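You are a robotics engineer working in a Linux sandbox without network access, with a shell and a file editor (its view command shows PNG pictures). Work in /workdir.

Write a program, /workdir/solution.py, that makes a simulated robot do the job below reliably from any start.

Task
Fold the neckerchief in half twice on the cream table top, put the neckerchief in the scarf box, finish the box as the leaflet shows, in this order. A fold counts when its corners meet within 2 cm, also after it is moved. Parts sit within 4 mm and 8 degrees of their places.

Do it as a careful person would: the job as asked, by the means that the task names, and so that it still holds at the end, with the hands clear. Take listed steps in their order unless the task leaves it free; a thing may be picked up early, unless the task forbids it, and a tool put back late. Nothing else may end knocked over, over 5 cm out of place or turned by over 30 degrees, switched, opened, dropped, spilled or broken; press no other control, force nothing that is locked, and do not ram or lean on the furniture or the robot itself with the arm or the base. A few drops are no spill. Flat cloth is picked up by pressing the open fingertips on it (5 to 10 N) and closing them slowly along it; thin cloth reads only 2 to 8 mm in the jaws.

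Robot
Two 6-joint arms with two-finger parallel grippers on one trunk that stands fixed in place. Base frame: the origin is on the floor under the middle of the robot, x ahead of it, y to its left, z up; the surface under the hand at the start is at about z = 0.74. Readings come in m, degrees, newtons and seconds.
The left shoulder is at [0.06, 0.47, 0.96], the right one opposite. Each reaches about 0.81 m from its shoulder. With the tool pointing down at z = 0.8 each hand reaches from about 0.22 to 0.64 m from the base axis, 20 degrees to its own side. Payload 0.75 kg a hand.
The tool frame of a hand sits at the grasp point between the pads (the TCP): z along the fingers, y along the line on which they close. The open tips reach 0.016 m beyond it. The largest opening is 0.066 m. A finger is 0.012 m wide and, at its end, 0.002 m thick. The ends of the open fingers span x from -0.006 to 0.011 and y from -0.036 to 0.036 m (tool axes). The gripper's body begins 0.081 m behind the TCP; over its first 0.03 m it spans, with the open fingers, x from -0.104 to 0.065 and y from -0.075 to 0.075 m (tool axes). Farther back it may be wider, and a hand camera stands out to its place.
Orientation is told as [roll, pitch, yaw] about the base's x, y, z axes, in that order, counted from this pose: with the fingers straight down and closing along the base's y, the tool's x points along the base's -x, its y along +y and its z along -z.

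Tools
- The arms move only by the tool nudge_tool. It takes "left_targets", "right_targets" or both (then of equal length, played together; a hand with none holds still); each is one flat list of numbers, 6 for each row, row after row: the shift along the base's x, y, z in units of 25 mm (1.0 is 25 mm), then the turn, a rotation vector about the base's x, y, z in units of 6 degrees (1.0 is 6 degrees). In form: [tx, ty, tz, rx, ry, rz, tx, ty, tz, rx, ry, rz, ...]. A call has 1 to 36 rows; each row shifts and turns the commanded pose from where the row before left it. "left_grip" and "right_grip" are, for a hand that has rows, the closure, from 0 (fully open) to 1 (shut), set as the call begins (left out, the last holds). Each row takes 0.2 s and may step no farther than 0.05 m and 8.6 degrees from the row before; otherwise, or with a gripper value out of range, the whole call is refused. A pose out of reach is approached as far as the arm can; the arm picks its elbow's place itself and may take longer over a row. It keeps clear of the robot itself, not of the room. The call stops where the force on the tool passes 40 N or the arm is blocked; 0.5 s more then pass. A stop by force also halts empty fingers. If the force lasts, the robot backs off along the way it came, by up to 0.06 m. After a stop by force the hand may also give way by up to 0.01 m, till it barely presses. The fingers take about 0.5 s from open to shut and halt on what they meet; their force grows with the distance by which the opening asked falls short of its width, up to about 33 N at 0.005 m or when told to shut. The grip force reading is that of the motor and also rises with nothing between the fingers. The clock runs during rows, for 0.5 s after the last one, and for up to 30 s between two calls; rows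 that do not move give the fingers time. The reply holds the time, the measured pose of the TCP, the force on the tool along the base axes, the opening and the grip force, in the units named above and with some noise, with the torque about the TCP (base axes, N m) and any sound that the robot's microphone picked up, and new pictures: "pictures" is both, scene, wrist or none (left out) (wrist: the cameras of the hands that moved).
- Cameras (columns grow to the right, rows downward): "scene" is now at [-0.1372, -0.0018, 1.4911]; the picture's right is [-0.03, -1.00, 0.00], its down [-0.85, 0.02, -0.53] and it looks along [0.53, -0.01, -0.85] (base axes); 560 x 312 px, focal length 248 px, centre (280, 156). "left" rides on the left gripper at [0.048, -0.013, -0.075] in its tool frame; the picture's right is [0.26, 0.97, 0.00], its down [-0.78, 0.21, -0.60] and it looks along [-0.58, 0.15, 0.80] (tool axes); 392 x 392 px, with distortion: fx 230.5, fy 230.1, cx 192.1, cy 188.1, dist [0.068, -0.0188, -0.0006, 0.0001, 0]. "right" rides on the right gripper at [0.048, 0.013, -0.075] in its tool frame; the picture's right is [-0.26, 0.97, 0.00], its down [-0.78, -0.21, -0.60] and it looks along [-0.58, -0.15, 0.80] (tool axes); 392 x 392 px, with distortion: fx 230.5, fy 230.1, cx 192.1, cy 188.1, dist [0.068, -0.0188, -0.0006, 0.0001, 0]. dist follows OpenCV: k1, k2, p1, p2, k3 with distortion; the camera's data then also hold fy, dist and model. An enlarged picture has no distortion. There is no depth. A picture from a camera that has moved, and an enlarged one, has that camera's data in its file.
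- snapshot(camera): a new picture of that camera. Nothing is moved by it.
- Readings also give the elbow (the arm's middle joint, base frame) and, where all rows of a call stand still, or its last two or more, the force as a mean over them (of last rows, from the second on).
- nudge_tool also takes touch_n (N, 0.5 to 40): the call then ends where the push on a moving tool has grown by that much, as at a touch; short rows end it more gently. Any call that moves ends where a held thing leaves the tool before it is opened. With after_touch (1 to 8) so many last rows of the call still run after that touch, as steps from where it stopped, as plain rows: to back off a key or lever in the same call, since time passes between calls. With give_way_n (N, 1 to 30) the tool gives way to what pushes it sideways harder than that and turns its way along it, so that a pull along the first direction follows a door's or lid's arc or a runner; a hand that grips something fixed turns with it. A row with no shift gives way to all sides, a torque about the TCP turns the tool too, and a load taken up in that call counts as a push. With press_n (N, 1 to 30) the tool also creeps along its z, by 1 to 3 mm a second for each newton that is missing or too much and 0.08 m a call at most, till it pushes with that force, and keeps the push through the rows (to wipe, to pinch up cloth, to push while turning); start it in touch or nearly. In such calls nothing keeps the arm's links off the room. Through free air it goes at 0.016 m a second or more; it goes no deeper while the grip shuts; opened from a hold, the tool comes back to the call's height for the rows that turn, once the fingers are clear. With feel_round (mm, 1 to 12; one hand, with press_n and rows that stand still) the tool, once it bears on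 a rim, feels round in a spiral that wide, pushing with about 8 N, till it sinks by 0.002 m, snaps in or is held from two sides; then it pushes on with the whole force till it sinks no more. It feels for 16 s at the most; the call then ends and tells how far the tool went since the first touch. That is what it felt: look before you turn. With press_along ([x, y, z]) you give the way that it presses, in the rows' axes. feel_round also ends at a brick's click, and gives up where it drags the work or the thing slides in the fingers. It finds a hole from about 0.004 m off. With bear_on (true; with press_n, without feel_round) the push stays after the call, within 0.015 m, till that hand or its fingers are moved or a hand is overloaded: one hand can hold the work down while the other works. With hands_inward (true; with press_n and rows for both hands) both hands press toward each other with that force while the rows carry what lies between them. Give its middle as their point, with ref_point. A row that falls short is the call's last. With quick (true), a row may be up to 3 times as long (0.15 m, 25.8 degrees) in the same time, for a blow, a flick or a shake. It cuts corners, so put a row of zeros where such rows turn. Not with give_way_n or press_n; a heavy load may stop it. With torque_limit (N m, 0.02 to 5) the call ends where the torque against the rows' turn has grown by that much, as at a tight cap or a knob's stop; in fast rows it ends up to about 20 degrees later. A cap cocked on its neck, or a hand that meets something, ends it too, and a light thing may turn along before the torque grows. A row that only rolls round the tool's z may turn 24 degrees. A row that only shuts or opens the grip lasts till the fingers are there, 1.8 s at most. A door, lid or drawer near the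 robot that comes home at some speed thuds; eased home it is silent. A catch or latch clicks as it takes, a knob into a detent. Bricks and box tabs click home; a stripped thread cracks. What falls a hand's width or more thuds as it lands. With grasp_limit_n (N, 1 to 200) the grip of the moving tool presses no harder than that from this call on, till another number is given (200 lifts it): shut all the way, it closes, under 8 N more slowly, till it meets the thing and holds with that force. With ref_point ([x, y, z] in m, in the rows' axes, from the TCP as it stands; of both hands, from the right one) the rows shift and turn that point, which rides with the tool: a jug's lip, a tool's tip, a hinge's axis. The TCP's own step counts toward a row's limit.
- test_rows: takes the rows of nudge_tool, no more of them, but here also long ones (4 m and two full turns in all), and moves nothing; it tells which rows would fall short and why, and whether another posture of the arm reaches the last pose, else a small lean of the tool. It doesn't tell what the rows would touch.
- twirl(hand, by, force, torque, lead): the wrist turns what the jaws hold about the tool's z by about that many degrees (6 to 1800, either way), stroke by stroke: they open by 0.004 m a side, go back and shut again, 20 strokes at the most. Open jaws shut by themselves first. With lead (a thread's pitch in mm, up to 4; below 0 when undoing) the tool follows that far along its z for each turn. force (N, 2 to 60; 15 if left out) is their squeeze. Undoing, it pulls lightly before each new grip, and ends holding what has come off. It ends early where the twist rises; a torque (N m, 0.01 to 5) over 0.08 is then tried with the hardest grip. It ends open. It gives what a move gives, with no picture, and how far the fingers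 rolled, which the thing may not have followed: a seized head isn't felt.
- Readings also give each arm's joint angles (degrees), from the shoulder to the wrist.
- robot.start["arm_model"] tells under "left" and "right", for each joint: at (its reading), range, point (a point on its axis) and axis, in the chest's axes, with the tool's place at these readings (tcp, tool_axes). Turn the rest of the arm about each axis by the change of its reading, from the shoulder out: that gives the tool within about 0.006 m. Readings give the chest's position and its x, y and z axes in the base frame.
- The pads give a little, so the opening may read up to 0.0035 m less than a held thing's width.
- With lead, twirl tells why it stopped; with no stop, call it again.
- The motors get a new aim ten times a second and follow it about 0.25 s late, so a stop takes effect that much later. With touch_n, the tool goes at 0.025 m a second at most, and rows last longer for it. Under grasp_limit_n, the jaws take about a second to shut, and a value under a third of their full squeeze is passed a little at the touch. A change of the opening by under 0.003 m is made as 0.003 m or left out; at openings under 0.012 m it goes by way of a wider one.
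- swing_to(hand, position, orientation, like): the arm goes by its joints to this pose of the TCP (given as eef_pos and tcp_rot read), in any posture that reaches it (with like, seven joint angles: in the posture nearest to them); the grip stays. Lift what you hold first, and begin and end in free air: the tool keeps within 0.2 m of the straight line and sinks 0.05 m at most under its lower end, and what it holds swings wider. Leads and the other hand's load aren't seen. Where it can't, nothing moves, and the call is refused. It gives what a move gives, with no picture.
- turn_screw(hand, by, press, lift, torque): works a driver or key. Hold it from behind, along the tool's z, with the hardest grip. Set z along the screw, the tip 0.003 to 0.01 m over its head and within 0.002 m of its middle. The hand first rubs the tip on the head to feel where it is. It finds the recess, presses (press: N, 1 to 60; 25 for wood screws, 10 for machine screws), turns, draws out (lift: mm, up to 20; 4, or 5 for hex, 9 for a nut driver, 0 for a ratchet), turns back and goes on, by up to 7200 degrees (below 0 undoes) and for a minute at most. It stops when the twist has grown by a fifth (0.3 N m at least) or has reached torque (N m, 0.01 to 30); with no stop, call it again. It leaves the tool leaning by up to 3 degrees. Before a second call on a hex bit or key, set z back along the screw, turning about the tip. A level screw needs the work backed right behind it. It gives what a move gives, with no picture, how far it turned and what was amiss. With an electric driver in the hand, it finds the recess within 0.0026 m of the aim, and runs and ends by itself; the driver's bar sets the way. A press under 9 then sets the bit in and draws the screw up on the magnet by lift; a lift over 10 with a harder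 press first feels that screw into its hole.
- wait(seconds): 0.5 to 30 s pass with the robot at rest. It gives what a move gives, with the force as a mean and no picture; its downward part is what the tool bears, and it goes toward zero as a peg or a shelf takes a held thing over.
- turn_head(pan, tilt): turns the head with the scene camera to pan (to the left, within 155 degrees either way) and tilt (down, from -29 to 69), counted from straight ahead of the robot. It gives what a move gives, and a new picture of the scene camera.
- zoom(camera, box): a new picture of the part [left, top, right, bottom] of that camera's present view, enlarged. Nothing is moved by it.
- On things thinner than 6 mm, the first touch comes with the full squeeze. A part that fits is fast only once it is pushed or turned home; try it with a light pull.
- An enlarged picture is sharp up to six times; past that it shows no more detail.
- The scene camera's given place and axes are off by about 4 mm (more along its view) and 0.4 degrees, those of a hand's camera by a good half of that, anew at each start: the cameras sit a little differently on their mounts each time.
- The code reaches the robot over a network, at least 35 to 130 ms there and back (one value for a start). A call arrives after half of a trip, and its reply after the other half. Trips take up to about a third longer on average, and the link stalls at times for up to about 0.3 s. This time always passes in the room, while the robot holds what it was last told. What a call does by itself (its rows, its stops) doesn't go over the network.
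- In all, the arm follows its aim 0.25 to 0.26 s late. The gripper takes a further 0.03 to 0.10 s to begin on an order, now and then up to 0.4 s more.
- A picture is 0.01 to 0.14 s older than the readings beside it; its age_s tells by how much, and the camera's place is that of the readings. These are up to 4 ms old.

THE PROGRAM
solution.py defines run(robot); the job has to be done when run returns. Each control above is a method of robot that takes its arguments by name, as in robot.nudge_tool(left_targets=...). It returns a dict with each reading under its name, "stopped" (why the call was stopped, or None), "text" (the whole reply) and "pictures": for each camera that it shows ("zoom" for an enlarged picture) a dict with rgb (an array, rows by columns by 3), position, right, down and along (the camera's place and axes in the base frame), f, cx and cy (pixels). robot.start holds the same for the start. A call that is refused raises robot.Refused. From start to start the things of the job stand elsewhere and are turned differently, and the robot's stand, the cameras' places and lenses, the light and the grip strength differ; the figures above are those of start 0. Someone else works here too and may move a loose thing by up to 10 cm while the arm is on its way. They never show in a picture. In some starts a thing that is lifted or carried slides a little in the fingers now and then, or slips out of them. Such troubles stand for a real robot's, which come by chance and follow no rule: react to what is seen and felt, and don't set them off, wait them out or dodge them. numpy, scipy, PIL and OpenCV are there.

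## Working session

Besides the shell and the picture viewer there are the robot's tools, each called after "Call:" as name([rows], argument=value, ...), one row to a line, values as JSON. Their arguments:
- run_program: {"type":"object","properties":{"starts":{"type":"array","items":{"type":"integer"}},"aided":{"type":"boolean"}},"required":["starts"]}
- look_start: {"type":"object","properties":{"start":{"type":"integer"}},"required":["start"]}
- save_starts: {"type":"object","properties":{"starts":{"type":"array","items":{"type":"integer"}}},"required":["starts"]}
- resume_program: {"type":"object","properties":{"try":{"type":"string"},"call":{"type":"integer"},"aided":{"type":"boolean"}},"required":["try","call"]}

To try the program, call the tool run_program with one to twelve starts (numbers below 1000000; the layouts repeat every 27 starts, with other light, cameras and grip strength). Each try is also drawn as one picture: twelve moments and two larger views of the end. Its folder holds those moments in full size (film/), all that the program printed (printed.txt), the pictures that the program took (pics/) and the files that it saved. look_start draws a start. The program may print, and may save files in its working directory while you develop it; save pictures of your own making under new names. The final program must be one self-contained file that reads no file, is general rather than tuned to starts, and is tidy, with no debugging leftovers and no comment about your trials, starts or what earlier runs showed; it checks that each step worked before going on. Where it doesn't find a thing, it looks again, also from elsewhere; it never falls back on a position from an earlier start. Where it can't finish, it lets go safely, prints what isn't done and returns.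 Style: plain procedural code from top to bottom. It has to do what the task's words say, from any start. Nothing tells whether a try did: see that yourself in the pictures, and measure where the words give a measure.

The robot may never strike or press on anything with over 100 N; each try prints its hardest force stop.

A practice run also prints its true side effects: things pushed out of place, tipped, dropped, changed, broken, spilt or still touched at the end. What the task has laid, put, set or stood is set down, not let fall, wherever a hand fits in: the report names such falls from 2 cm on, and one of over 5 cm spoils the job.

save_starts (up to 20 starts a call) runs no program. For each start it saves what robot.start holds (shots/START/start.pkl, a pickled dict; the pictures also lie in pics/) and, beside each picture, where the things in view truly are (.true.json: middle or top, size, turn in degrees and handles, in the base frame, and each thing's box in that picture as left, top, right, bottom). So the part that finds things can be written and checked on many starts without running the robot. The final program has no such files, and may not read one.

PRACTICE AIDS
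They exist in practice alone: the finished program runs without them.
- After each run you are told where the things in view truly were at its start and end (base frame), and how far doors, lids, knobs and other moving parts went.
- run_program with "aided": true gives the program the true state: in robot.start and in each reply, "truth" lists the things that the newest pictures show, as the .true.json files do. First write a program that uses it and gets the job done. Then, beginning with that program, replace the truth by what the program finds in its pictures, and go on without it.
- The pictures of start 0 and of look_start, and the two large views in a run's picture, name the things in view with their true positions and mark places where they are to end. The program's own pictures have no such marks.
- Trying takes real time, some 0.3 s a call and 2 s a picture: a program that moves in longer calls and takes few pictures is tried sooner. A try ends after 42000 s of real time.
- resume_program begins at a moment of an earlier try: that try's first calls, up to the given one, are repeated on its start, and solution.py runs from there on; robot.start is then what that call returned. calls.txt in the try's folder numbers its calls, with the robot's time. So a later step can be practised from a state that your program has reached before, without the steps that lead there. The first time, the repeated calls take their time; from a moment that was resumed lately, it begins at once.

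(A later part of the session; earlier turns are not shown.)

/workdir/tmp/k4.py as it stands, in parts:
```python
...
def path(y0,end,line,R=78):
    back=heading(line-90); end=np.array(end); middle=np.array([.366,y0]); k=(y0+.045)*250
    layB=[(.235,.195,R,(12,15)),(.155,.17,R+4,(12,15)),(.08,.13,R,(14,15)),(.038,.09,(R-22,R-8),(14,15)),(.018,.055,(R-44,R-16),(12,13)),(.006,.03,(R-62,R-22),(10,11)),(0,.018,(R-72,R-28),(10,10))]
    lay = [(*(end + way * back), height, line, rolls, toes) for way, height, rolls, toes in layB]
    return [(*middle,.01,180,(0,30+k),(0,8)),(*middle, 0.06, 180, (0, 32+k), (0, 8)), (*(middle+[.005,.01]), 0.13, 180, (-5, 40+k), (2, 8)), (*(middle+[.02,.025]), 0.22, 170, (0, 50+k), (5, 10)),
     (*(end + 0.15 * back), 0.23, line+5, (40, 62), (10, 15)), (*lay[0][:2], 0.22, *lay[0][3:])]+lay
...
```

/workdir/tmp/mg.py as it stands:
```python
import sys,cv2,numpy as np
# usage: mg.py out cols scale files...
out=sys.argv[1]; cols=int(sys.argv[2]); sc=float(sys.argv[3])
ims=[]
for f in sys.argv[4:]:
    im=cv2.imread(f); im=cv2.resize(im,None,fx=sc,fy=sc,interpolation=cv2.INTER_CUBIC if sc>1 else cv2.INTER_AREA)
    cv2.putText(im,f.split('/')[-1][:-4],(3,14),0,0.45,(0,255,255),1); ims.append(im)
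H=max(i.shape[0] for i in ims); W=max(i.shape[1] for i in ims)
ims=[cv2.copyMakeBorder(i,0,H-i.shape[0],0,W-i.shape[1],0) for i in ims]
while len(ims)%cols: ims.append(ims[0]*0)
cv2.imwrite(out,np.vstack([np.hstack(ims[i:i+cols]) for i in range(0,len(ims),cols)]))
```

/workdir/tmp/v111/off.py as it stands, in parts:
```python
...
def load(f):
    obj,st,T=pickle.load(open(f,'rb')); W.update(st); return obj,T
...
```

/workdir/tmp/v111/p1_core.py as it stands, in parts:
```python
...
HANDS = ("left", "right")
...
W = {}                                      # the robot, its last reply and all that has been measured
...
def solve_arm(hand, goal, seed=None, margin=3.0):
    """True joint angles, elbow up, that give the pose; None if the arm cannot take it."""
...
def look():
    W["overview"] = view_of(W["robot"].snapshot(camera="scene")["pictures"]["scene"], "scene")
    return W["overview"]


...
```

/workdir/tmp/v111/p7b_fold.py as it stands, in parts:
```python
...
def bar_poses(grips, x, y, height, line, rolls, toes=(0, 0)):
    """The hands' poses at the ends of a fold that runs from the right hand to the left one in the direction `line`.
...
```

```bash
cd /workdir; python3 tmp/mg.py tmp/a.png 2 1.3 runs/111_start11/film/04_547s.png runs/111_start11/film/05_669s.png 2>&1 | tail -1; ls runs/111_start11/pics | awk -F_ '{print $1"_"$2}' | sort -u | sed -n '150,215p' | tr '\n' ' '; cat tmp/chain8.py | head -60; cat tmp/chain.py
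```

```text
253_zoom.png 254_zoom.json 254_zoom.png 255_scene.json 255_scene.png 256_zoom.json 256_zoom.png 257_zoom.json 257_zoom.png 258_zoom.json 258_zoom.png 259_scene.json 259_scene.png 260_left.json 260_left.png 260_right.json 260_right.png 275_scene.json 275_scene.png 278_scene.json 278_scene.png 283_scene.json 283_scene.png 284_zoom.json 284_zoom.png 285_zoom.json 285_zoom.png 286_zoom.json 286_zoom.png 287_scene.json 287_scene.png 288_right.json 288_right.png 305_right.json 305_right.png 308_zoom.json 308_zoom.png 309_scene.json 309_scene.png 312_left.json 312_left.png 327_scene.json 327_scene.png 329_scene.json 329_scene.png 330_zoom.json 330_zoom.png 333_scene.json 333_scene.png 335_scene.json 335_scene.png 336_zoom.json 336_zoom.png 339_scene.json 339_scene.png 341_scene.json 341_scene.png 342_zoom.json 342_zoom.png 345_scene.json 345_scene.png 347_scene.json 347_scene.png 348_zoom.json 348_zoom.png 356_scene.json import sys; sys.path.insert(0,'tmp')
from chain import *
np.set_printoptions(precision=2,suppress=True,linewidth=220)
def stretch(way,f,R=12):
    way=np.array(way); t=np.arange(1,R)/f
    return np.stack([np.interp(t,np.arange(len(way)),way[:,k]) for k in (0,1)],1)
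def table(C,models=((5,2,21,11),(6,2,21,13),(5.5,1.5,22,12),(5.5,2.3,20,12)),F=(1,1.2),T=2.6):
    st=np.array([w[0] for w in C.values() for f in F]); rows=np.array([stretch(w,f) for w in C.values() for f in F]); O=[]
    for g,lin,n,om in models:
        o=simulate(st,rows,n=n,lin=lin,g=g,om=om,T=T); O.append(np.c_[o['slope'],n*16.25-1000*o['len'],o['far']*1000].reshape(len(C),len(F),3))
    O=np.concatenate(O,1)
    for k,name in enumerate(C): print(name.ljust(7),'slope',' '.join('%3.0f'%v for v in O[k,:,0]),' short',' '.join('%3.0f'%v for v in O[k,:,1]),' far %.0f'%O[k,:,2].max())
if __name__=='__main__':
  E=[(.262,.018)]
  table({'old':[(.655,.365),(.58,.318),(.5,.262),(.42,.2),(.345,.14),(.29,.075)]+E,
   'ru1':[(.655,.385),(.53,.385),(.42,.3),(.34,.19),(.285,.08)]+E,
   'ru2':[(.655,.375),(.52,.35),(.41,.26),(.33,.16),(.28,.06)]+E,
   'ru3':[(.655,.375),(.515,.375),(.42,.27),(.35,.15),(.29,.05)]+E,
   'ru4':[(.655,.385),(.515,.38),(.4,.3),(.33,.18),(.29,.06)]+E,
   'ru5':[(.655,.39),(.515,.39),(.39,.34),(.33,.21),(.29,.08)]+E,
   'f1':[(.5,.39),(.63,.39),(.63,.39),(.5,.37),(.41,.27),(.34,.15),(.29,.05)]+E,
   'f1b':[(.5,.39),(.63,.39),(.63,.39),(.63,.39),(.5,.35),(.41,.25),(.34,.14),(.29,.05)]+E,
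   'f2':[(.37,.39),(.5,.39),(.63,.39),(.63,.39),(.5,.36),(.41,.26),(.34,.15),(.29,.05)]+E,
   'f2b':[(.37,.39),(.5,.39),(.63,.39),(.63,.39),(.6,.37),(.5,.3),(.41,.21),(.34,.12),(.29,.05)]+E,
   'f2c':[(.34,.39),(.47,.39),(.6,.39),(.62,.39),(.55,.36),(.46,.28),(.39,.18),(.32,.08)]+E,
   'f2d':[(.34,.39),(.47,.39),(.6,.39),(.62,.39),(.5,.37),(.42,.27),(.36,.16),(.3,.06)]+E,
   })
import numpy as np
# 2D cloth strip hanging from a hand; vectorised over candidates. rows: (B,R,2) positions after each 0.2 s row
def simulate(start,rows,n=21,seg=.01625,lin=0.,quad=0.,curl=0.,kb=2e-3,om=15.,T=None,mu=.5,trace=False,g=9.81):
    B=len(rows); dt=.004; way=np.concatenate([start[:,None],rows],1); R=rows.shape[1]; T=T or R*.2+.8
    x=start[:,None]+np.stack([np.zeros(n+1),-seg*np.arange(n+1)],1)[None]; v=np.zeros_like(x)
    x[:,-1]=x[:,-2]+seg*np.array([-np.sin(curl),-np.cos(curl)])
    hand=start.copy(); hv=np.zeros_like(hand); rest=np.zeros(n-1); rest[-1]=-curl
    slope=np.full(B,np.nan); tt=np.full(B,np.nan); far=x[:,:,0].max(1); tr=[]
    for k in range(int(T/dt)):
        t=k*dt; s=min((np.floor(t/.1)+1)*.1/.2,R); i=min(int(s),R-1); aim=way[:,i]+(s-i)*(way[:,i+1]-way[:,i])
        hv+=dt*(om*om*(aim-hand)-2*om*hv); hand+=dt*hv
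        e=np.diff(x,axis=1); a=np.arctan2(e[...,1],e[...,0]); th=(np.diff(a,axis=1)-rest+np.pi)%(2*np.pi)-np.pi
        nrm=np.stack([-e[...,1],e[...,0]],-1)/seg; F=np.zeros_like(x); m=(kb*th/seg**2/seg)[...,None]*seg
        F[:,2:]-=m*nrm[:,1:]; F[:,1:-1]+=m*(nrm[:,1:]+nrm[:,:-1]); F[:,:-2]-=m*nrm[:,:-1]
        nn=np.concatenate([nrm[:,:1],nrm],1); vn=(v*nn).sum(-1,keepdims=True)
        v+=dt*(F+[0,-g]-lin*v-quad*abs(vn)*vn*nn); p=x+dt*v
        for it in range(30):
            p[:,0]=hand
            for o in(0,1):
                d=p[:,o+1::2][:,:(n+1-o)//2]-p[:,o::2][:,:(n+1-o)//2]; L=np.linalg.norm(d,axis=-1,keepdims=True); c=.5*(1-seg/L)*d
                p[:,o::2][:,:c.shape[1]]+=c; p[:,o+1::2][:,:c.shape[1]]-=c
        pen=np.maximum(-p[...,1],0); p[...,1]+=pen; dx=p[...,0]-x[...,0]; p[...,0]-=np.clip(dx,-mu*pen,mu*pen); p[:,0]=hand
        hit=np.isnan(slope)&(pen.max(1)>0); j=pen.argmax(1); e=p[:,-2]-p[:,-3]
        slope[hit]=np.degrees(np.arctan2(e[:,0],-e[:,1]))[hit]; tt[hit]=t
        v=(p-x)/dt; x=p; far=np.maximum(far,x[:,:,0].max(1))
        if trace and k%12==0: tr.append(x.copy())
    return dict(slope=slope,t=tt,far=far,len=x[:,-1,0]-x[:,0,0],x=x,tr=np.array(tr))
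if __name__=='__main__':
    np.set_printoptions(precision=2,suppress=True,linewidth=200)
    C={'old':((.655,.365),[(.58,.318),(.5,.262),(.42,.2),(.345,.14),(.29,.075),(.262,.018)]),
       'f2':((.27,.375),[(.41,.375),(.55,.375),(.44,.28),(.35,.17),(.28,.06),(.262,.018)]),
       'f2h':((.27,.375),[(.41,.375),(.55,.375),(.55,.34),(.45,.24),(.36,.13),(.28,.04),(.262,.018)]),
       'f2b':((.27,.375),[(.41,.38),(.55,.39),(.42,.32),(.35,.19),(.29,.06),(.262,.018)]),
       'f2c':((.33,.375),[(.47,.375),(.61,.375),(.5,.28),(.4,.18),(.31,.07),(.262,.018)]),
       'f3':((.22,.375),[(.34,.375),(.48,.375),(.62,.375),(.51,.28),(.41,.18),(.31,.07),(.262,.018)]),
       'f2d':((.33,.375),[(.47,.375),(.61,.375),(.55,.25),(.43,.17),(.31,.08),(.262,.018)]),
       }
    R=max(len(r) for _,r in C.values()); st=np.array([s for s,_ in C.values()]); rows=np.array([r+r[-1:]*(R-len(r)) for _,r in C.values()])
    print(list(C))
    for lin,quad in((0.3,0),(2,0),(.3,6),(5,0)):
        for curl in (0,1.):
            o=simulate(st,rows,lin=lin,quad=quad,curl=curl); print(lin,quad,curl,'slope',o['slope'].round(),'t',o['t'],'len',o['len'],'far',o['far'])
```

```bash
cd /workdir; cat > tmp/k9.py <<'EOF'
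import sys; sys.path.insert(0,'/workdir/dev')
from off import *
st,n=pickle.load(open('/workdir/runs/111_start9/mark_213_look.pkl','rb')) if 0 else pickle.load(open(sorted(glob.glob('/workdir/runs/111_start9/mark_*look.pkl'))[0],'rb')); W.update(st)
print(np.degrees(W['left']['range']).round(), np.degrees(W['right']['range']).round().T)
for name,yaws in (('X',{'left':180,'right':180}),('Y',{'left':0,'right':0}),('tails in',{'left':180,'right':0}),('cams in',{'left':0,'right':180})):
  grips={h:(.092,yaws[h]) for h in HANDS}
  for toe in (0,12):
    print('==',name,'toe',toe)
    for h in HANDS:
      for x,hh in ((.19,.2),(.25,.13),(.35,.09),(.46,.02)):
        out=[]
        q=None
        for roll in (0,-15,-30,-45,-60,-75):
            T=bar_poses(grips,x,0,hh,90,roll,(toe,toe))[h]; q=solve_arm(h,T,q,-90)
            if q is None: out.append('--'); break
            d=np.degrees(q); out.append('e%3.0f f%4.0f p%3.0f r%4.0f'%(d[2],d[3],d[4],d[5]))
        print(h[0],x,' | '.join(out))
  if name=='Y': break
EOF
python3 tmp/k9.py
```

```text
[[-175.  175.]
 [-104.   70.]
 [   2.  178.]
 [-175.  175.]
 [-105.  126.]
 [-175.  175.]] [[-175. -104.    2. -175. -105. -175.]
 [ 175.   70.  178.  175.  126.  175.]]
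== X toe 0
l 0.19 e 95 f  -0 p 74 r -19 | e 91 f  13 p 81 r -29 | e 86 f  25 p 90 r -36 | e 82 f  35 p 99 r -40 | e 79 f  44 p108 r -42 | e 76 f  53 p116 r -43
l 0.25 e 97 f  -0 p 63 r -26 | e 90 f  13 p 74 r -37 | e 82 f  23 p 86 r -44 | e 74 f  32 p 98 r -47 | e 67 f  41 p109 r -47 | e 60 f  50 p120 r -45
l 0.35 e 84 f  -0 p 64 r -37 | e 73 f  11 p 78 r -45 | e 59 f  20 p 94 r -49 | e 42 f  30 p111 r -47 | --
l 0.46 e 59 f  -0 p 68 r -46 | e 33 f   9 p 91 r -51 | --
r 0.19 e 95 f  -0 p 73 r 161 | e 90 f  13 p 81 r 150 | e 86 f  25 p 90 r 144 | e 81 f  35 p 99 r 140 | e 77 f  44 p108 r 138 | e 74 f  53 p117 r 137
r 0.25 e 96 f  -0 p 63 r 153 | e 89 f  13 p 74 r 142 | e 81 f  23 p 86 r 136 | e 73 f  32 p 98 r 133 | e 65 f  41 p110 r 133 | e 57 f  50 p121 r 135
r 0.35 e 83 f  -0 p 64 r 142 | e 71 f  11 p 79 r 134 | e 57 f  20 p 95 r 131 | e 38 f  30 p113 r 134 | --
r 0.46 e 57 f  -0 p 68 r 133 | e 28 f   9 p 94 r 129 | --
== X toe 12
l 0.19 e106 f   5 p 59 r -23 | e102 f  20 p 68 r -34 | e 97 f  32 p 78 r -41 | e 93 f  42 p 88 r -45 | e 90 f  50 p 97 r -46 | e 88 f  58 p106 r -46
l 0.25 e107 f   7 p 49 r -34 | e100 f  22 p 61 r -45 | e 93 f  31 p 74 r -50 | e 86 f  39 p 87 r -52 | e 79 f  47 p 99 r -52 | e 73 f  55 p109 r -49
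l 0.35 e 95 f  10 p 50 r -46 | e 84 f  21 p 66 r -53 | e 72 f  28 p 82 r -55 | e 59 f  36 p 98 r -52 | e 44 f  45 p112 r -46 | e 24 f  60 p126 r -32
l 0.46 e 72 f  11 p 54 r -56 | e 53 f  19 p 75 r -58 | --
r 0.19 e106 f   5 p 58 r 156 | e101 f  20 p 68 r 145 | e 97 f  32 p 78 r 138 | e 92 f  41 p 88 r 135 | e 89 f  50 p 98 r 133 | e 86 f  58 p107 r 134
r 0.25 e106 f   8 p 49 r 145 | e 99 f  22 p 61 r 134 | e 92 f  31 p 74 r 129 | e 84 f  39 p 87 r 128 | e 77 f  47 p 99 r 128 | e 71 f  55 p110 r 131
r 0.35 e 94 f  10 p 50 r 133 | e 83 f  21 p 66 r 126 | e 70 f  28 p 83 r 125 | e 57 f  36 p 98 r 128 | e 40 f  46 p114 r 135 | --
r 0.46 e 70 f  11 p 54 r 124 | e 50 f  19 p 76 r 122 | --
== Y toe 0
l 0.19 e 96 f  -0 p 73 r 161 | e 91 f  13 p 81 r 151 | e 86 f  25 p 89 r 144 | e 82 f  35 p 99 r 140 | e 79 f  44 p108 r 138 | e 76 f  53 p116 r 137
l 0.25 e 97 f  -0 p 63 r 154 | e 90 f  13 p 74 r 143 | e 82 f  23 p 86 r 136 | e 74 f  32 p 98 r 133 | e 67 f  41 p109 r 133 | e 60 f  50 p120 r 135
l 0.35 e 84 f  -0 p 63 r 143 | e 73 f  11 p 78 r 135 | e 59 f  20 p 94 r 131 | e 42 f  30 p111 r 133 | --
l 0.46 e 59 f  -0 p 67 r 134 | e 34 f   9 p 91 r 129 | --
r 0.19 e 95 f  -0 p 73 r -19 | e 90 f  13 p 81 r -30 | e 85 f  25 p 90 r -36 | e 81 f  35 p 99 r -40 | e 77 f  44 p108 r -42 | e 74 f  53 p117 r -43
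r 0.25 e 96 f  -0 p 63 r -27 | e 89 f  13 p 74 r -38 | e 81 f  23 p 86 r -44 | e 72 f  32 p 98 r -47 | e 64 f  40 p110 r -47 | e 57 f  50 p121 r -45
r 0.35 e 83 f  -0 p 64 r -38 | e 71 f  11 p 79 r -46 | e 56 f  20 p 95 r -49 | e 37 f  30 p113 r -46 | --
r 0.46 e 57 f  -0 p 68 r -47 | e 27 f   9 p 94 r -51 | --
== Y toe 12
l 0.19 e106 f   5 p 59 r 157 | e102 f  20 p 68 r 146 | e 97 f  32 p 78 r 139 | e 93 f  42 p 88 r 135 | e 90 f  50 p 97 r 134 | e 88 f  58 p106 r 134
l 0.25 e107 f   8 p 49 r 146 | e100 f  22 p 61 r 135 | e 93 f  31 p 74 r 130 | e 86 f  39 p 87 r 128 | e 79 f  47 p 99 r 128 | e 73 f  55 p109 r 131
l 0.35 e 95 f  10 p 50 r 133 | e 84 f  21 p 66 r 127 | e 72 f  29 p 82 r 125 | e 59 f  36 p 97 r 128 | e 44 f  45 p112 r 134 | e 24 f  60 p126 r 148
l 0.46 e 72 f  11 p 53 r 124 | e 53 f  19 p 75 r 122 | --
r 0.19 e106 f   5 p 59 r -24 | e101 f  20 p 68 r -35 | e 97 f  32 p 78 r -42 | e 92 f  41 p 88 r -45 | e 89 f  50 p 98 r -47 | e 86 f  58 p107 r -46
r 0.25 e106 f   8 p 49 r -35 | e 99 f  22 p 61 r -46 | e 92 f  31 p 75 r -51 | e 84 f  39 p 87 r -52 | e 77 f  47 p 99 r -52 | e 71 f  55 p110 r -49
r 0.35 e 94 f  10 p 50 r -47 | e 83 f  21 p 66 r -54 | e 70 f  28 p 83 r -55 | e 56 f  36 p 99 r -52 | e 40 f  46 p114 r -45 | --
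r 0.46 e 70 f  11 p 54 r -56 | e 50 f  19 p 76 r -58 | --
```

```bash
cd /workdir
cat dev/p6_print.py; grep -n "def aimed_pose" -A10 dev/p2_calib.py; cat dev/m_x.py; cat dev/build.py
```

```text
# ---------------------------------------------------------------- reading the neckerchief's print

CLOTH = 0.39                                # length of a side
LYING = 0.002                               # height of the cloth's upper face on the table
CELL = 0.002


def ink_of_print(u, v):
    """The print at the distances u and v from two edges: 1 is white, 0 red and -1 blue."""
    inside = np.minimum(np.minimum(u, CLOTH - u), np.minimum(v, CLOTH - v))
    i, j = np.round((u - CLOTH / 2) / 0.03), np.round((v - CLOTH / 2) / 0.03)
    off = abs(u - CLOTH / 2 - 0.03 * i) + abs(v - CLOTH / 2 - 0.03 * j)
    dots = np.where((i + j) % 2, off < 0.008, 0.6 * (off < 0.0035)) * (inside > 0.06)
    return dots + (abs(inside - 0.0172) < 0.0033) - 1.0 * (abs(inside - 0.0455) < 0.0055)


def soft_print(blur):
    """The blurred print, one cell a millimetre."""
    if ("print", blur) not in W:
        u, v = (np.mgrid[:round(CLOTH * 1000), :round(CLOTH * 1000)] + 0.5) / 1000
        W["print", blur] = cv2.GaussianBlur(ink_of_print(u, v).astype(np.float32), (0, 0), blur * 1000)
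    return W["print", blur]


def cloth_plan(view, low, high, height=LYING, cell=CELL):
    """The inks that a picture shows between two corners of the table, redrawn from above."""
    fine, seen = plan_of(view, low, np.asarray(high) + 1e-6, height, cell / 2)
    red, blue, light = colour(view, fine, 0.5)
    if view["camera"] != "scene":           # the black fingers hide what is behind them
        seen &= cv2.dilate(((light < -1.1) & (red < 0.3) & (blue < 0.3)).astype(np.uint8), np.ones((5, 5))) == 0
    ink = np.clip((0.8 - red) / 0.6, 0, 1) * np.clip((0.28 - blue) / 0.08, -1, 1)
    rows, columns = np.array(ink.shape) // 2 * 2
    ink, red, seen = (cv2.resize(part[:rows, :columns].astype(np.float32), (columns // 2, rows // 2), interpolation=cv2.INTER_AREA)
                      for part in (ink * seen, cloth_red(view, fine) & seen, seen))
    return {"ink": ink, "red": red > 0.5, "seen": seen > 0.9, "low": np.asarray(low) + cell / 4, "cell": cell}


def plan_at(plan, points, blur):
    """The blurred ink at these points of the table, and how well they are seen."""
    if blur not in plan:
        plan[blur] = [cv2.GaussianBlur(plan[part].astype(np.float32), (0, 0), blur / plan["cell"]) for part in ("ink", "seen")]
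    return [map_coordinates(part, ((points - plan["low"]) / plan["cell"]).T, order=1) for part in plan[blur]]


def print_misses(plan, sheet, uv, blur):
    """How the plan differs from the print at the cloth points uv, laid out by sheet = (corner, way of u, way of v)."""
    ink, seen = plan_at(plan, on_sheet(sheet, uv), blur)
    due = map_coordinates(soft_print(blur + 0.0003), uv.T * 1000 - 0.5, order=1, mode="nearest")
    return (ink - seen * due) / max(np.linalg.norm(seen * due), 1e-3) + (seen.mean() < 0.4) / np.sqrt(len(uv))


def on_sheet(sheet, uv):
    return sheet[0] + np.asarray(uv, float) @ sheet[1:]


def patch(u_range, v_range):
    return np.mgrid[u_range[0]:u_range[1]:0.0025, v_range[0]:v_range[1]:0.0025].reshape(2, -1).T


def fit_print(plan, sheet, uv, blurs=(0.003, 0.0015)):
    """Shifts, turns and shears the sheet till its print matches the plan at uv; gives it with what is left over."""
    middle = uv.mean(0)

    def laid(x):
        ways = np.array([heading(x[2]) * x[4], heading(x[3]) * x[5]])
        return np.vstack([x[:2] - middle @ ways, ways])
    x = guess = np.r_[on_sheet(sheet, middle), bearing(sheet[1]), bearing(sheet[2]), 1.0, 1.0]
    for blur in blurs:
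        x = least_squares(lambda x: np.r_[print_misses(plan, laid(x), uv, blur), (x - guess) * [12, 12, 0.008, 0.008, 2, 2]], x,
                          x_scale=[1e-3, 1e-3, 1.0, 1.0, 0.02, 0.02], max_nfev=12).x
    return laid(x), float((print_misses(plan, laid(x), uv, blurs[-1]) ** 2).sum())


CORNER_PATCH = patch((0.006, 0.085), (0.006, 0.085))


def find_corners(plan, limit=0.5):
    """The cloth's corners that lie flat and in sight, clearest first: (sheet, how badly the print matches)."""
    ink = cv2.GaussianBlur(plan["ink"], (0, 0), 0.002 / plan["cell"])
    reach = int(0.1 / plan["cell"])
    grid = np.stack(np.mgrid[-reach:reach + 1, -reach:reach + 1], -1) * plan["cell"]
    halves = {1: [], -1: []}
    for angle in range(0, 360, 6):
        for side, misses in halves.items():
            u, v = grid @ heading(angle), grid @ heading(angle + 90 * side)
            used = ((v > 0.005) & (v < np.minimum(u, 0.062)) & (u < 0.085)).astype(np.float32)
            due = used * map_coordinates(soft_print(0.0023), [u * 1000, v * 1000], order=1, mode="nearest")
            misses.append(1 + (cv2.filter2D(ink * ink, -1, used) - 2 * cv2.filter2D(ink, -1, due)) / (due ** 2).sum())
    first, second = np.array(halves[1]), np.array(halves[-1])
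    both = np.array([first + np.roll(second, -k, 0) + 0.02 * abs(k - 15) for k in range(12, 19)])
    best = both.min((0, 1)) / 2
    fits = []
    while best.min() < limit + 0.25 and len(fits) < 8:
        i, j = np.unravel_index(best.argmin(), best.shape)
        k, angle = np.unravel_index(both[:, :, i, j].argmin(), both.shape[:2])
        sheet = np.array([plan["low"] + plan["cell"] * np.array([i, j]), heading(6 * angle), heading(6 * (angle + 12 + k))])
        fits.append(fit_print(plan, sheet, CORNER_PATCH))
        cv2.circle(best, (int(j), int(i)), int(0.035 / plan["cell"]), 9.0, -1)
    corners = []
    for sheet, miss in sorted(fits, key=lambda fit: fit[1]):
        if miss < limit and abs(sheet[1] @ sheet[2]) < 0.42 and all(dist(sheet[0], other[0]) > 0.025 for other, _ in corners):
            corners.append((sheet, miss))
    return corners


NODES = np.linspace(0.03, CLOTH - 0.03, 7)  # the print is followed from node to node


def node_patch(node):
    return patch(*np.clip(NODES[list(node), None] + [-0.045, 0.045], [0.006, 0.08], [CLOTH - 0.08, CLOTH - 0.006]))


def follow_print(plan, corner):
    """How the cloth lies as far as its print can be followed from a corner: a sheet for each node (i, j)."""
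    sheets, waiting, tried = {}, [(0.0, (0, 0), corner)], []
    while waiting:
        waiting.sort(key=lambda entry: -entry[0])
        _, node, guess = waiting.pop()
        if node in sheets or tried.count(node) > 1:
            continue
        tried.append(node)
        sheet, miss = fit_print(plan, guess, node_patch(node), (0.004, 0.002))
        uv = NODES[list(node)]
        if miss < 0.3 and dist(on_sheet(sheet, uv), on_sheet(guess, uv)) < 0.01 and abs(sheet[1] @ sheet[2]) < 0.45:
            sheets[node] = sheet
            waiting += [(miss, (node[0] + i, node[1] + j), sheet) for i, j in ((1, 0), (0, 1), (-1, 0), (0, -1))
                        if 0 <= node[0] + i < len(NODES) and 0 <= node[1] + j < len(NODES)]
    return sheets


def flipped(sheet):
    return sheet[[0, 2, 1]]


def follow_edge(plan, sheet):
    """How the border lies as far as it can be followed from a corner along its first edge: (length, sheet)."""
    found = [(0.04, sheet)]
    for u in np.arange(0.06, 0.33, 0.02):
        fit, miss = fit_print(plan, found[-1][1], patch((u - 0.03, u + 0.03), (0.006, 0.056)), (0.004, 0.002))
        if miss < 0.25 and dist(on_sheet(fit, (u, 0.02)), on_sheet(found[-1][1], (u, 0.02))) < 0.012:
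            found.append((u, np.array([on_sheet(fit, (u, 0)) - u * unit(fit[1]), unit(fit[1]), fit[2]])))
        elif u > found[-1][0] + 0.07:
            break
    return found[1:]


def flat_part(plan, corners):
    """The largest part of the cloth that can be followed from one of its corners."""
    best = {}
    for corner in corners:
        if all(dist(on_sheet(sheet, NODES[list(node)]), corner[0]) > 0.06 for node, sheet in best.items()):
            best = max(best, follow_print(plan, corner), key=len)
    return best


def by_edges(sheets):
    """The same sheets four times, told from each edge in turn; the next edge begins where this one ends."""
    edges = [sheets]
    for _ in range(3):
        edges.append({(j, len(NODES) - 1 - i): np.array([on_sheet(sheet, (CLOTH, 0)), sheet[2], -sheet[1]])
                      for (i, j), sheet in edges[-1].items()})
    return edges


def cloth_middle():
    """The y on which the cloth is spread: between box and lid, and as nearly ahead of the robot as can be."""
    return W["cloth middle"]


def see_cloth():
    """The plan of the table's middle, from the head camera."""
    low, high = np.array([0.2, cloth_middle() - 0.3]), np.array([0.68, cloth_middle() + 0.3])
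    view = look_at([above((x, y), 0.0) for x in (low[0] + 0.02, high[0]) for y in (low[1], high[1])], 0.0)
    plan = cloth_plan(view, low, high)
    plan["view"] = view  # DEV
    return plan


def cloth_outline(plan):
    """The outline of the largest piece of cloth in the plan, as cells and as a filled mask."""
    filled = np.zeros(plan["red"].shape, np.uint8)
    closed = cv2.morphologyEx(plan["red"].astype(np.uint8), cv2.MORPH_CLOSE, cv2.getStructuringElement(cv2.MORPH_ELLIPSE, (11, 11)))
    outlines = cv2.findContours(closed, cv2.RETR_EXTERNAL, cv2.CHAIN_APPROX_NONE)[0]
    if not outlines or max(map(cv2.contourArea, outlines)) * plan["cell"] ** 2 < 0.002:
        raise Trouble("the neckerchief is not in sight")
    outline = max(outlines, key=cv2.contourArea)
    return outline[:, 0, ::-1], cv2.drawContours(filled, [outline], -1, 1, -1)


BORDER_PATCHES = [patch((CLOTH / 2 - 0.026, CLOTH / 2 + 0.026), (0.006, depth)) for depth in (0.036, 0.058)]


def find_borders(plan):
    """The stretches of the outline that are the cloth's own edge: (sheet with u = CLOTH / 2 there, how badly the print matches)."""
    outline = plan["low"] + cloth_outline(plan)[0] * plan["cell"]
    borders = []
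    for k in range(0, len(outline), 6):
        along = unit(outline[(k + 9) % len(outline)] - outline[k - 9])
        inward = heading(bearing(along) + 90)
        sheet, miss = fit_print(plan, np.array([outline[k] - CLOTH / 2 * along, along, inward]), BORDER_PATCHES[0])
        if miss < 0.55 and abs((on_sheet(sheet, (CLOTH / 2, 0)) - outline[k]) @ inward) < 0.007:
            borders.append((sheet, miss + 0.4 * min((print_misses(plan, sheet, BORDER_PATCHES[1], 0.002) ** 2).sum(), 0.8)))
    return borders
111:def aimed_pose(hand, target, yaw, lean, distance):
112-    """A pose whose camera, from that distance, has the target in the part of its picture that the fingers leave free."""
113-    R = tool_pose(np.zeros(3), yaw, lean)[:3, :3]
114-    sight = R @ unit([-0.35, 0.09 * SIDE[hand], 0.98])
115-    return frame(target - distance * sight - R @ [0.048, -0.013 * SIDE[hand], -0.075], R)
116-
117-
118-def survey_poses(hand, target):
119-    """Eight unlike postures from which the hand's camera sees the target."""
120-    poses = []
121-    for yaw, lean in ((-100, 15), (-70, -15), (-35, 15), (0, -10), (20, 20), (45, -20), (75, 25), (100, -10)):
def run(robot):
    V=[]; begin(robot)
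    try:
        far_corners_clean=lambda *a: False
        haul_both([(.36,.15)],.15,{'left':0,'right':0}); nudge({h:[np.zeros(6)] for h in HANDS},dict.fromkeys(HANDS,0))
        for y,near in ((0,.22),(-.06,.24),(.07,.22)):
            W['cloth middle']=y; W['near']=near
            for yaws in ({'left':0,'right':0},{'left':180,'right':-180}):
              for tw in (True,False):
                nudge({h:[np.zeros(6)] for h in HANDS},dict.fromkeys(HANDS,0))
                lay_flat(.31,yaws,tw)
        for y in (-.075,-.045,0,.045):
            print(y,margins(dict.fromkeys(HANDS,(.088,180)),[(*second_lay(y)[1][:2],.235,second_lay(y)[0][3]+5,(40,68),(10,15)),(*second_lay(y)[0][:2],.23,*second_lay(y)[0][3:])]+second_lay(y)+[(x,y,h+.04,*r) for x,y,h,*r in second_lay(y)[:0:-1]]+[(*second_lay(y)[0][:2],.23,*second_lay(y)[0][3:])]))
    except Exception as e: note('EXC',repr(e),where())
def margins(grips,path,show=True):
    worst={}
    for h in HANDS:
        poses=[bar_poses(grips,*p)[h] for p in path]; q=solve_arm(h,poses[0],None,-30); out=[]
        for A,B in zip(poses,poses[1:]):
            Q=[]
            for t in np.linspace(0,1,7)[1:]:
                q=None if q is None else solve_arm(h,between(A,B,t),q,-60)
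                if q is not None: Q.append(np.degrees(q))
            if q is None: out.append((-99,'X')); continue
            Q=np.array(Q); c=clearance(gripper_points(B,0),np.array([PLATE]))
            m=[Q[:,2].min()-20,Q[:,4].min()-8,126-Q[:,4].max(),175-abs(Q[:,5]).max(),175-abs(Q[:,3]).max(),c*1000,70-Q[:,1].max()]
            out.append((round(min(m)),'espRfPh'[int(np.argmin(m))]))
        if show: print(h,' '.join('%d%s'%o for o in out))
        worst[h]=min(out)
    return worst
"""build.py main_file [mark.pkl] : concatenates dev/p*.py + main into solution.py"""
import sys,glob,zlib,base64,pickle
parts=sorted(glob.glob('/workdir/dev/p[1-7]*.py'))+['/workdir/dev/p8_dev.py']
src=''.join(open(p).read() for p in parts)
st={}
for f in sys.argv[2:]:
    b=open(f,'rb').read(); s,n=pickle.loads(b); print(f.split('/')[-2],'resume at call',n)
    s={k:v for k,v in s.items() if k!='overview'}; s['reply']={k:v for k,v in s['reply'].items() if k!='pictures'}
    st[tuple(s['reply']['left_joint angles'])+(s['reply']['time_s'],)]=base64.b64encode(zlib.compress(pickle.dumps((s,n)))).decode()
src+="STATE = %r\n"%st+open("/workdir/dev/x_util.py").read()+open(sys.argv[1]).read()
compile(src,'solution.py','exec')
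open('/workdir/solution.py','w').write(src)
```

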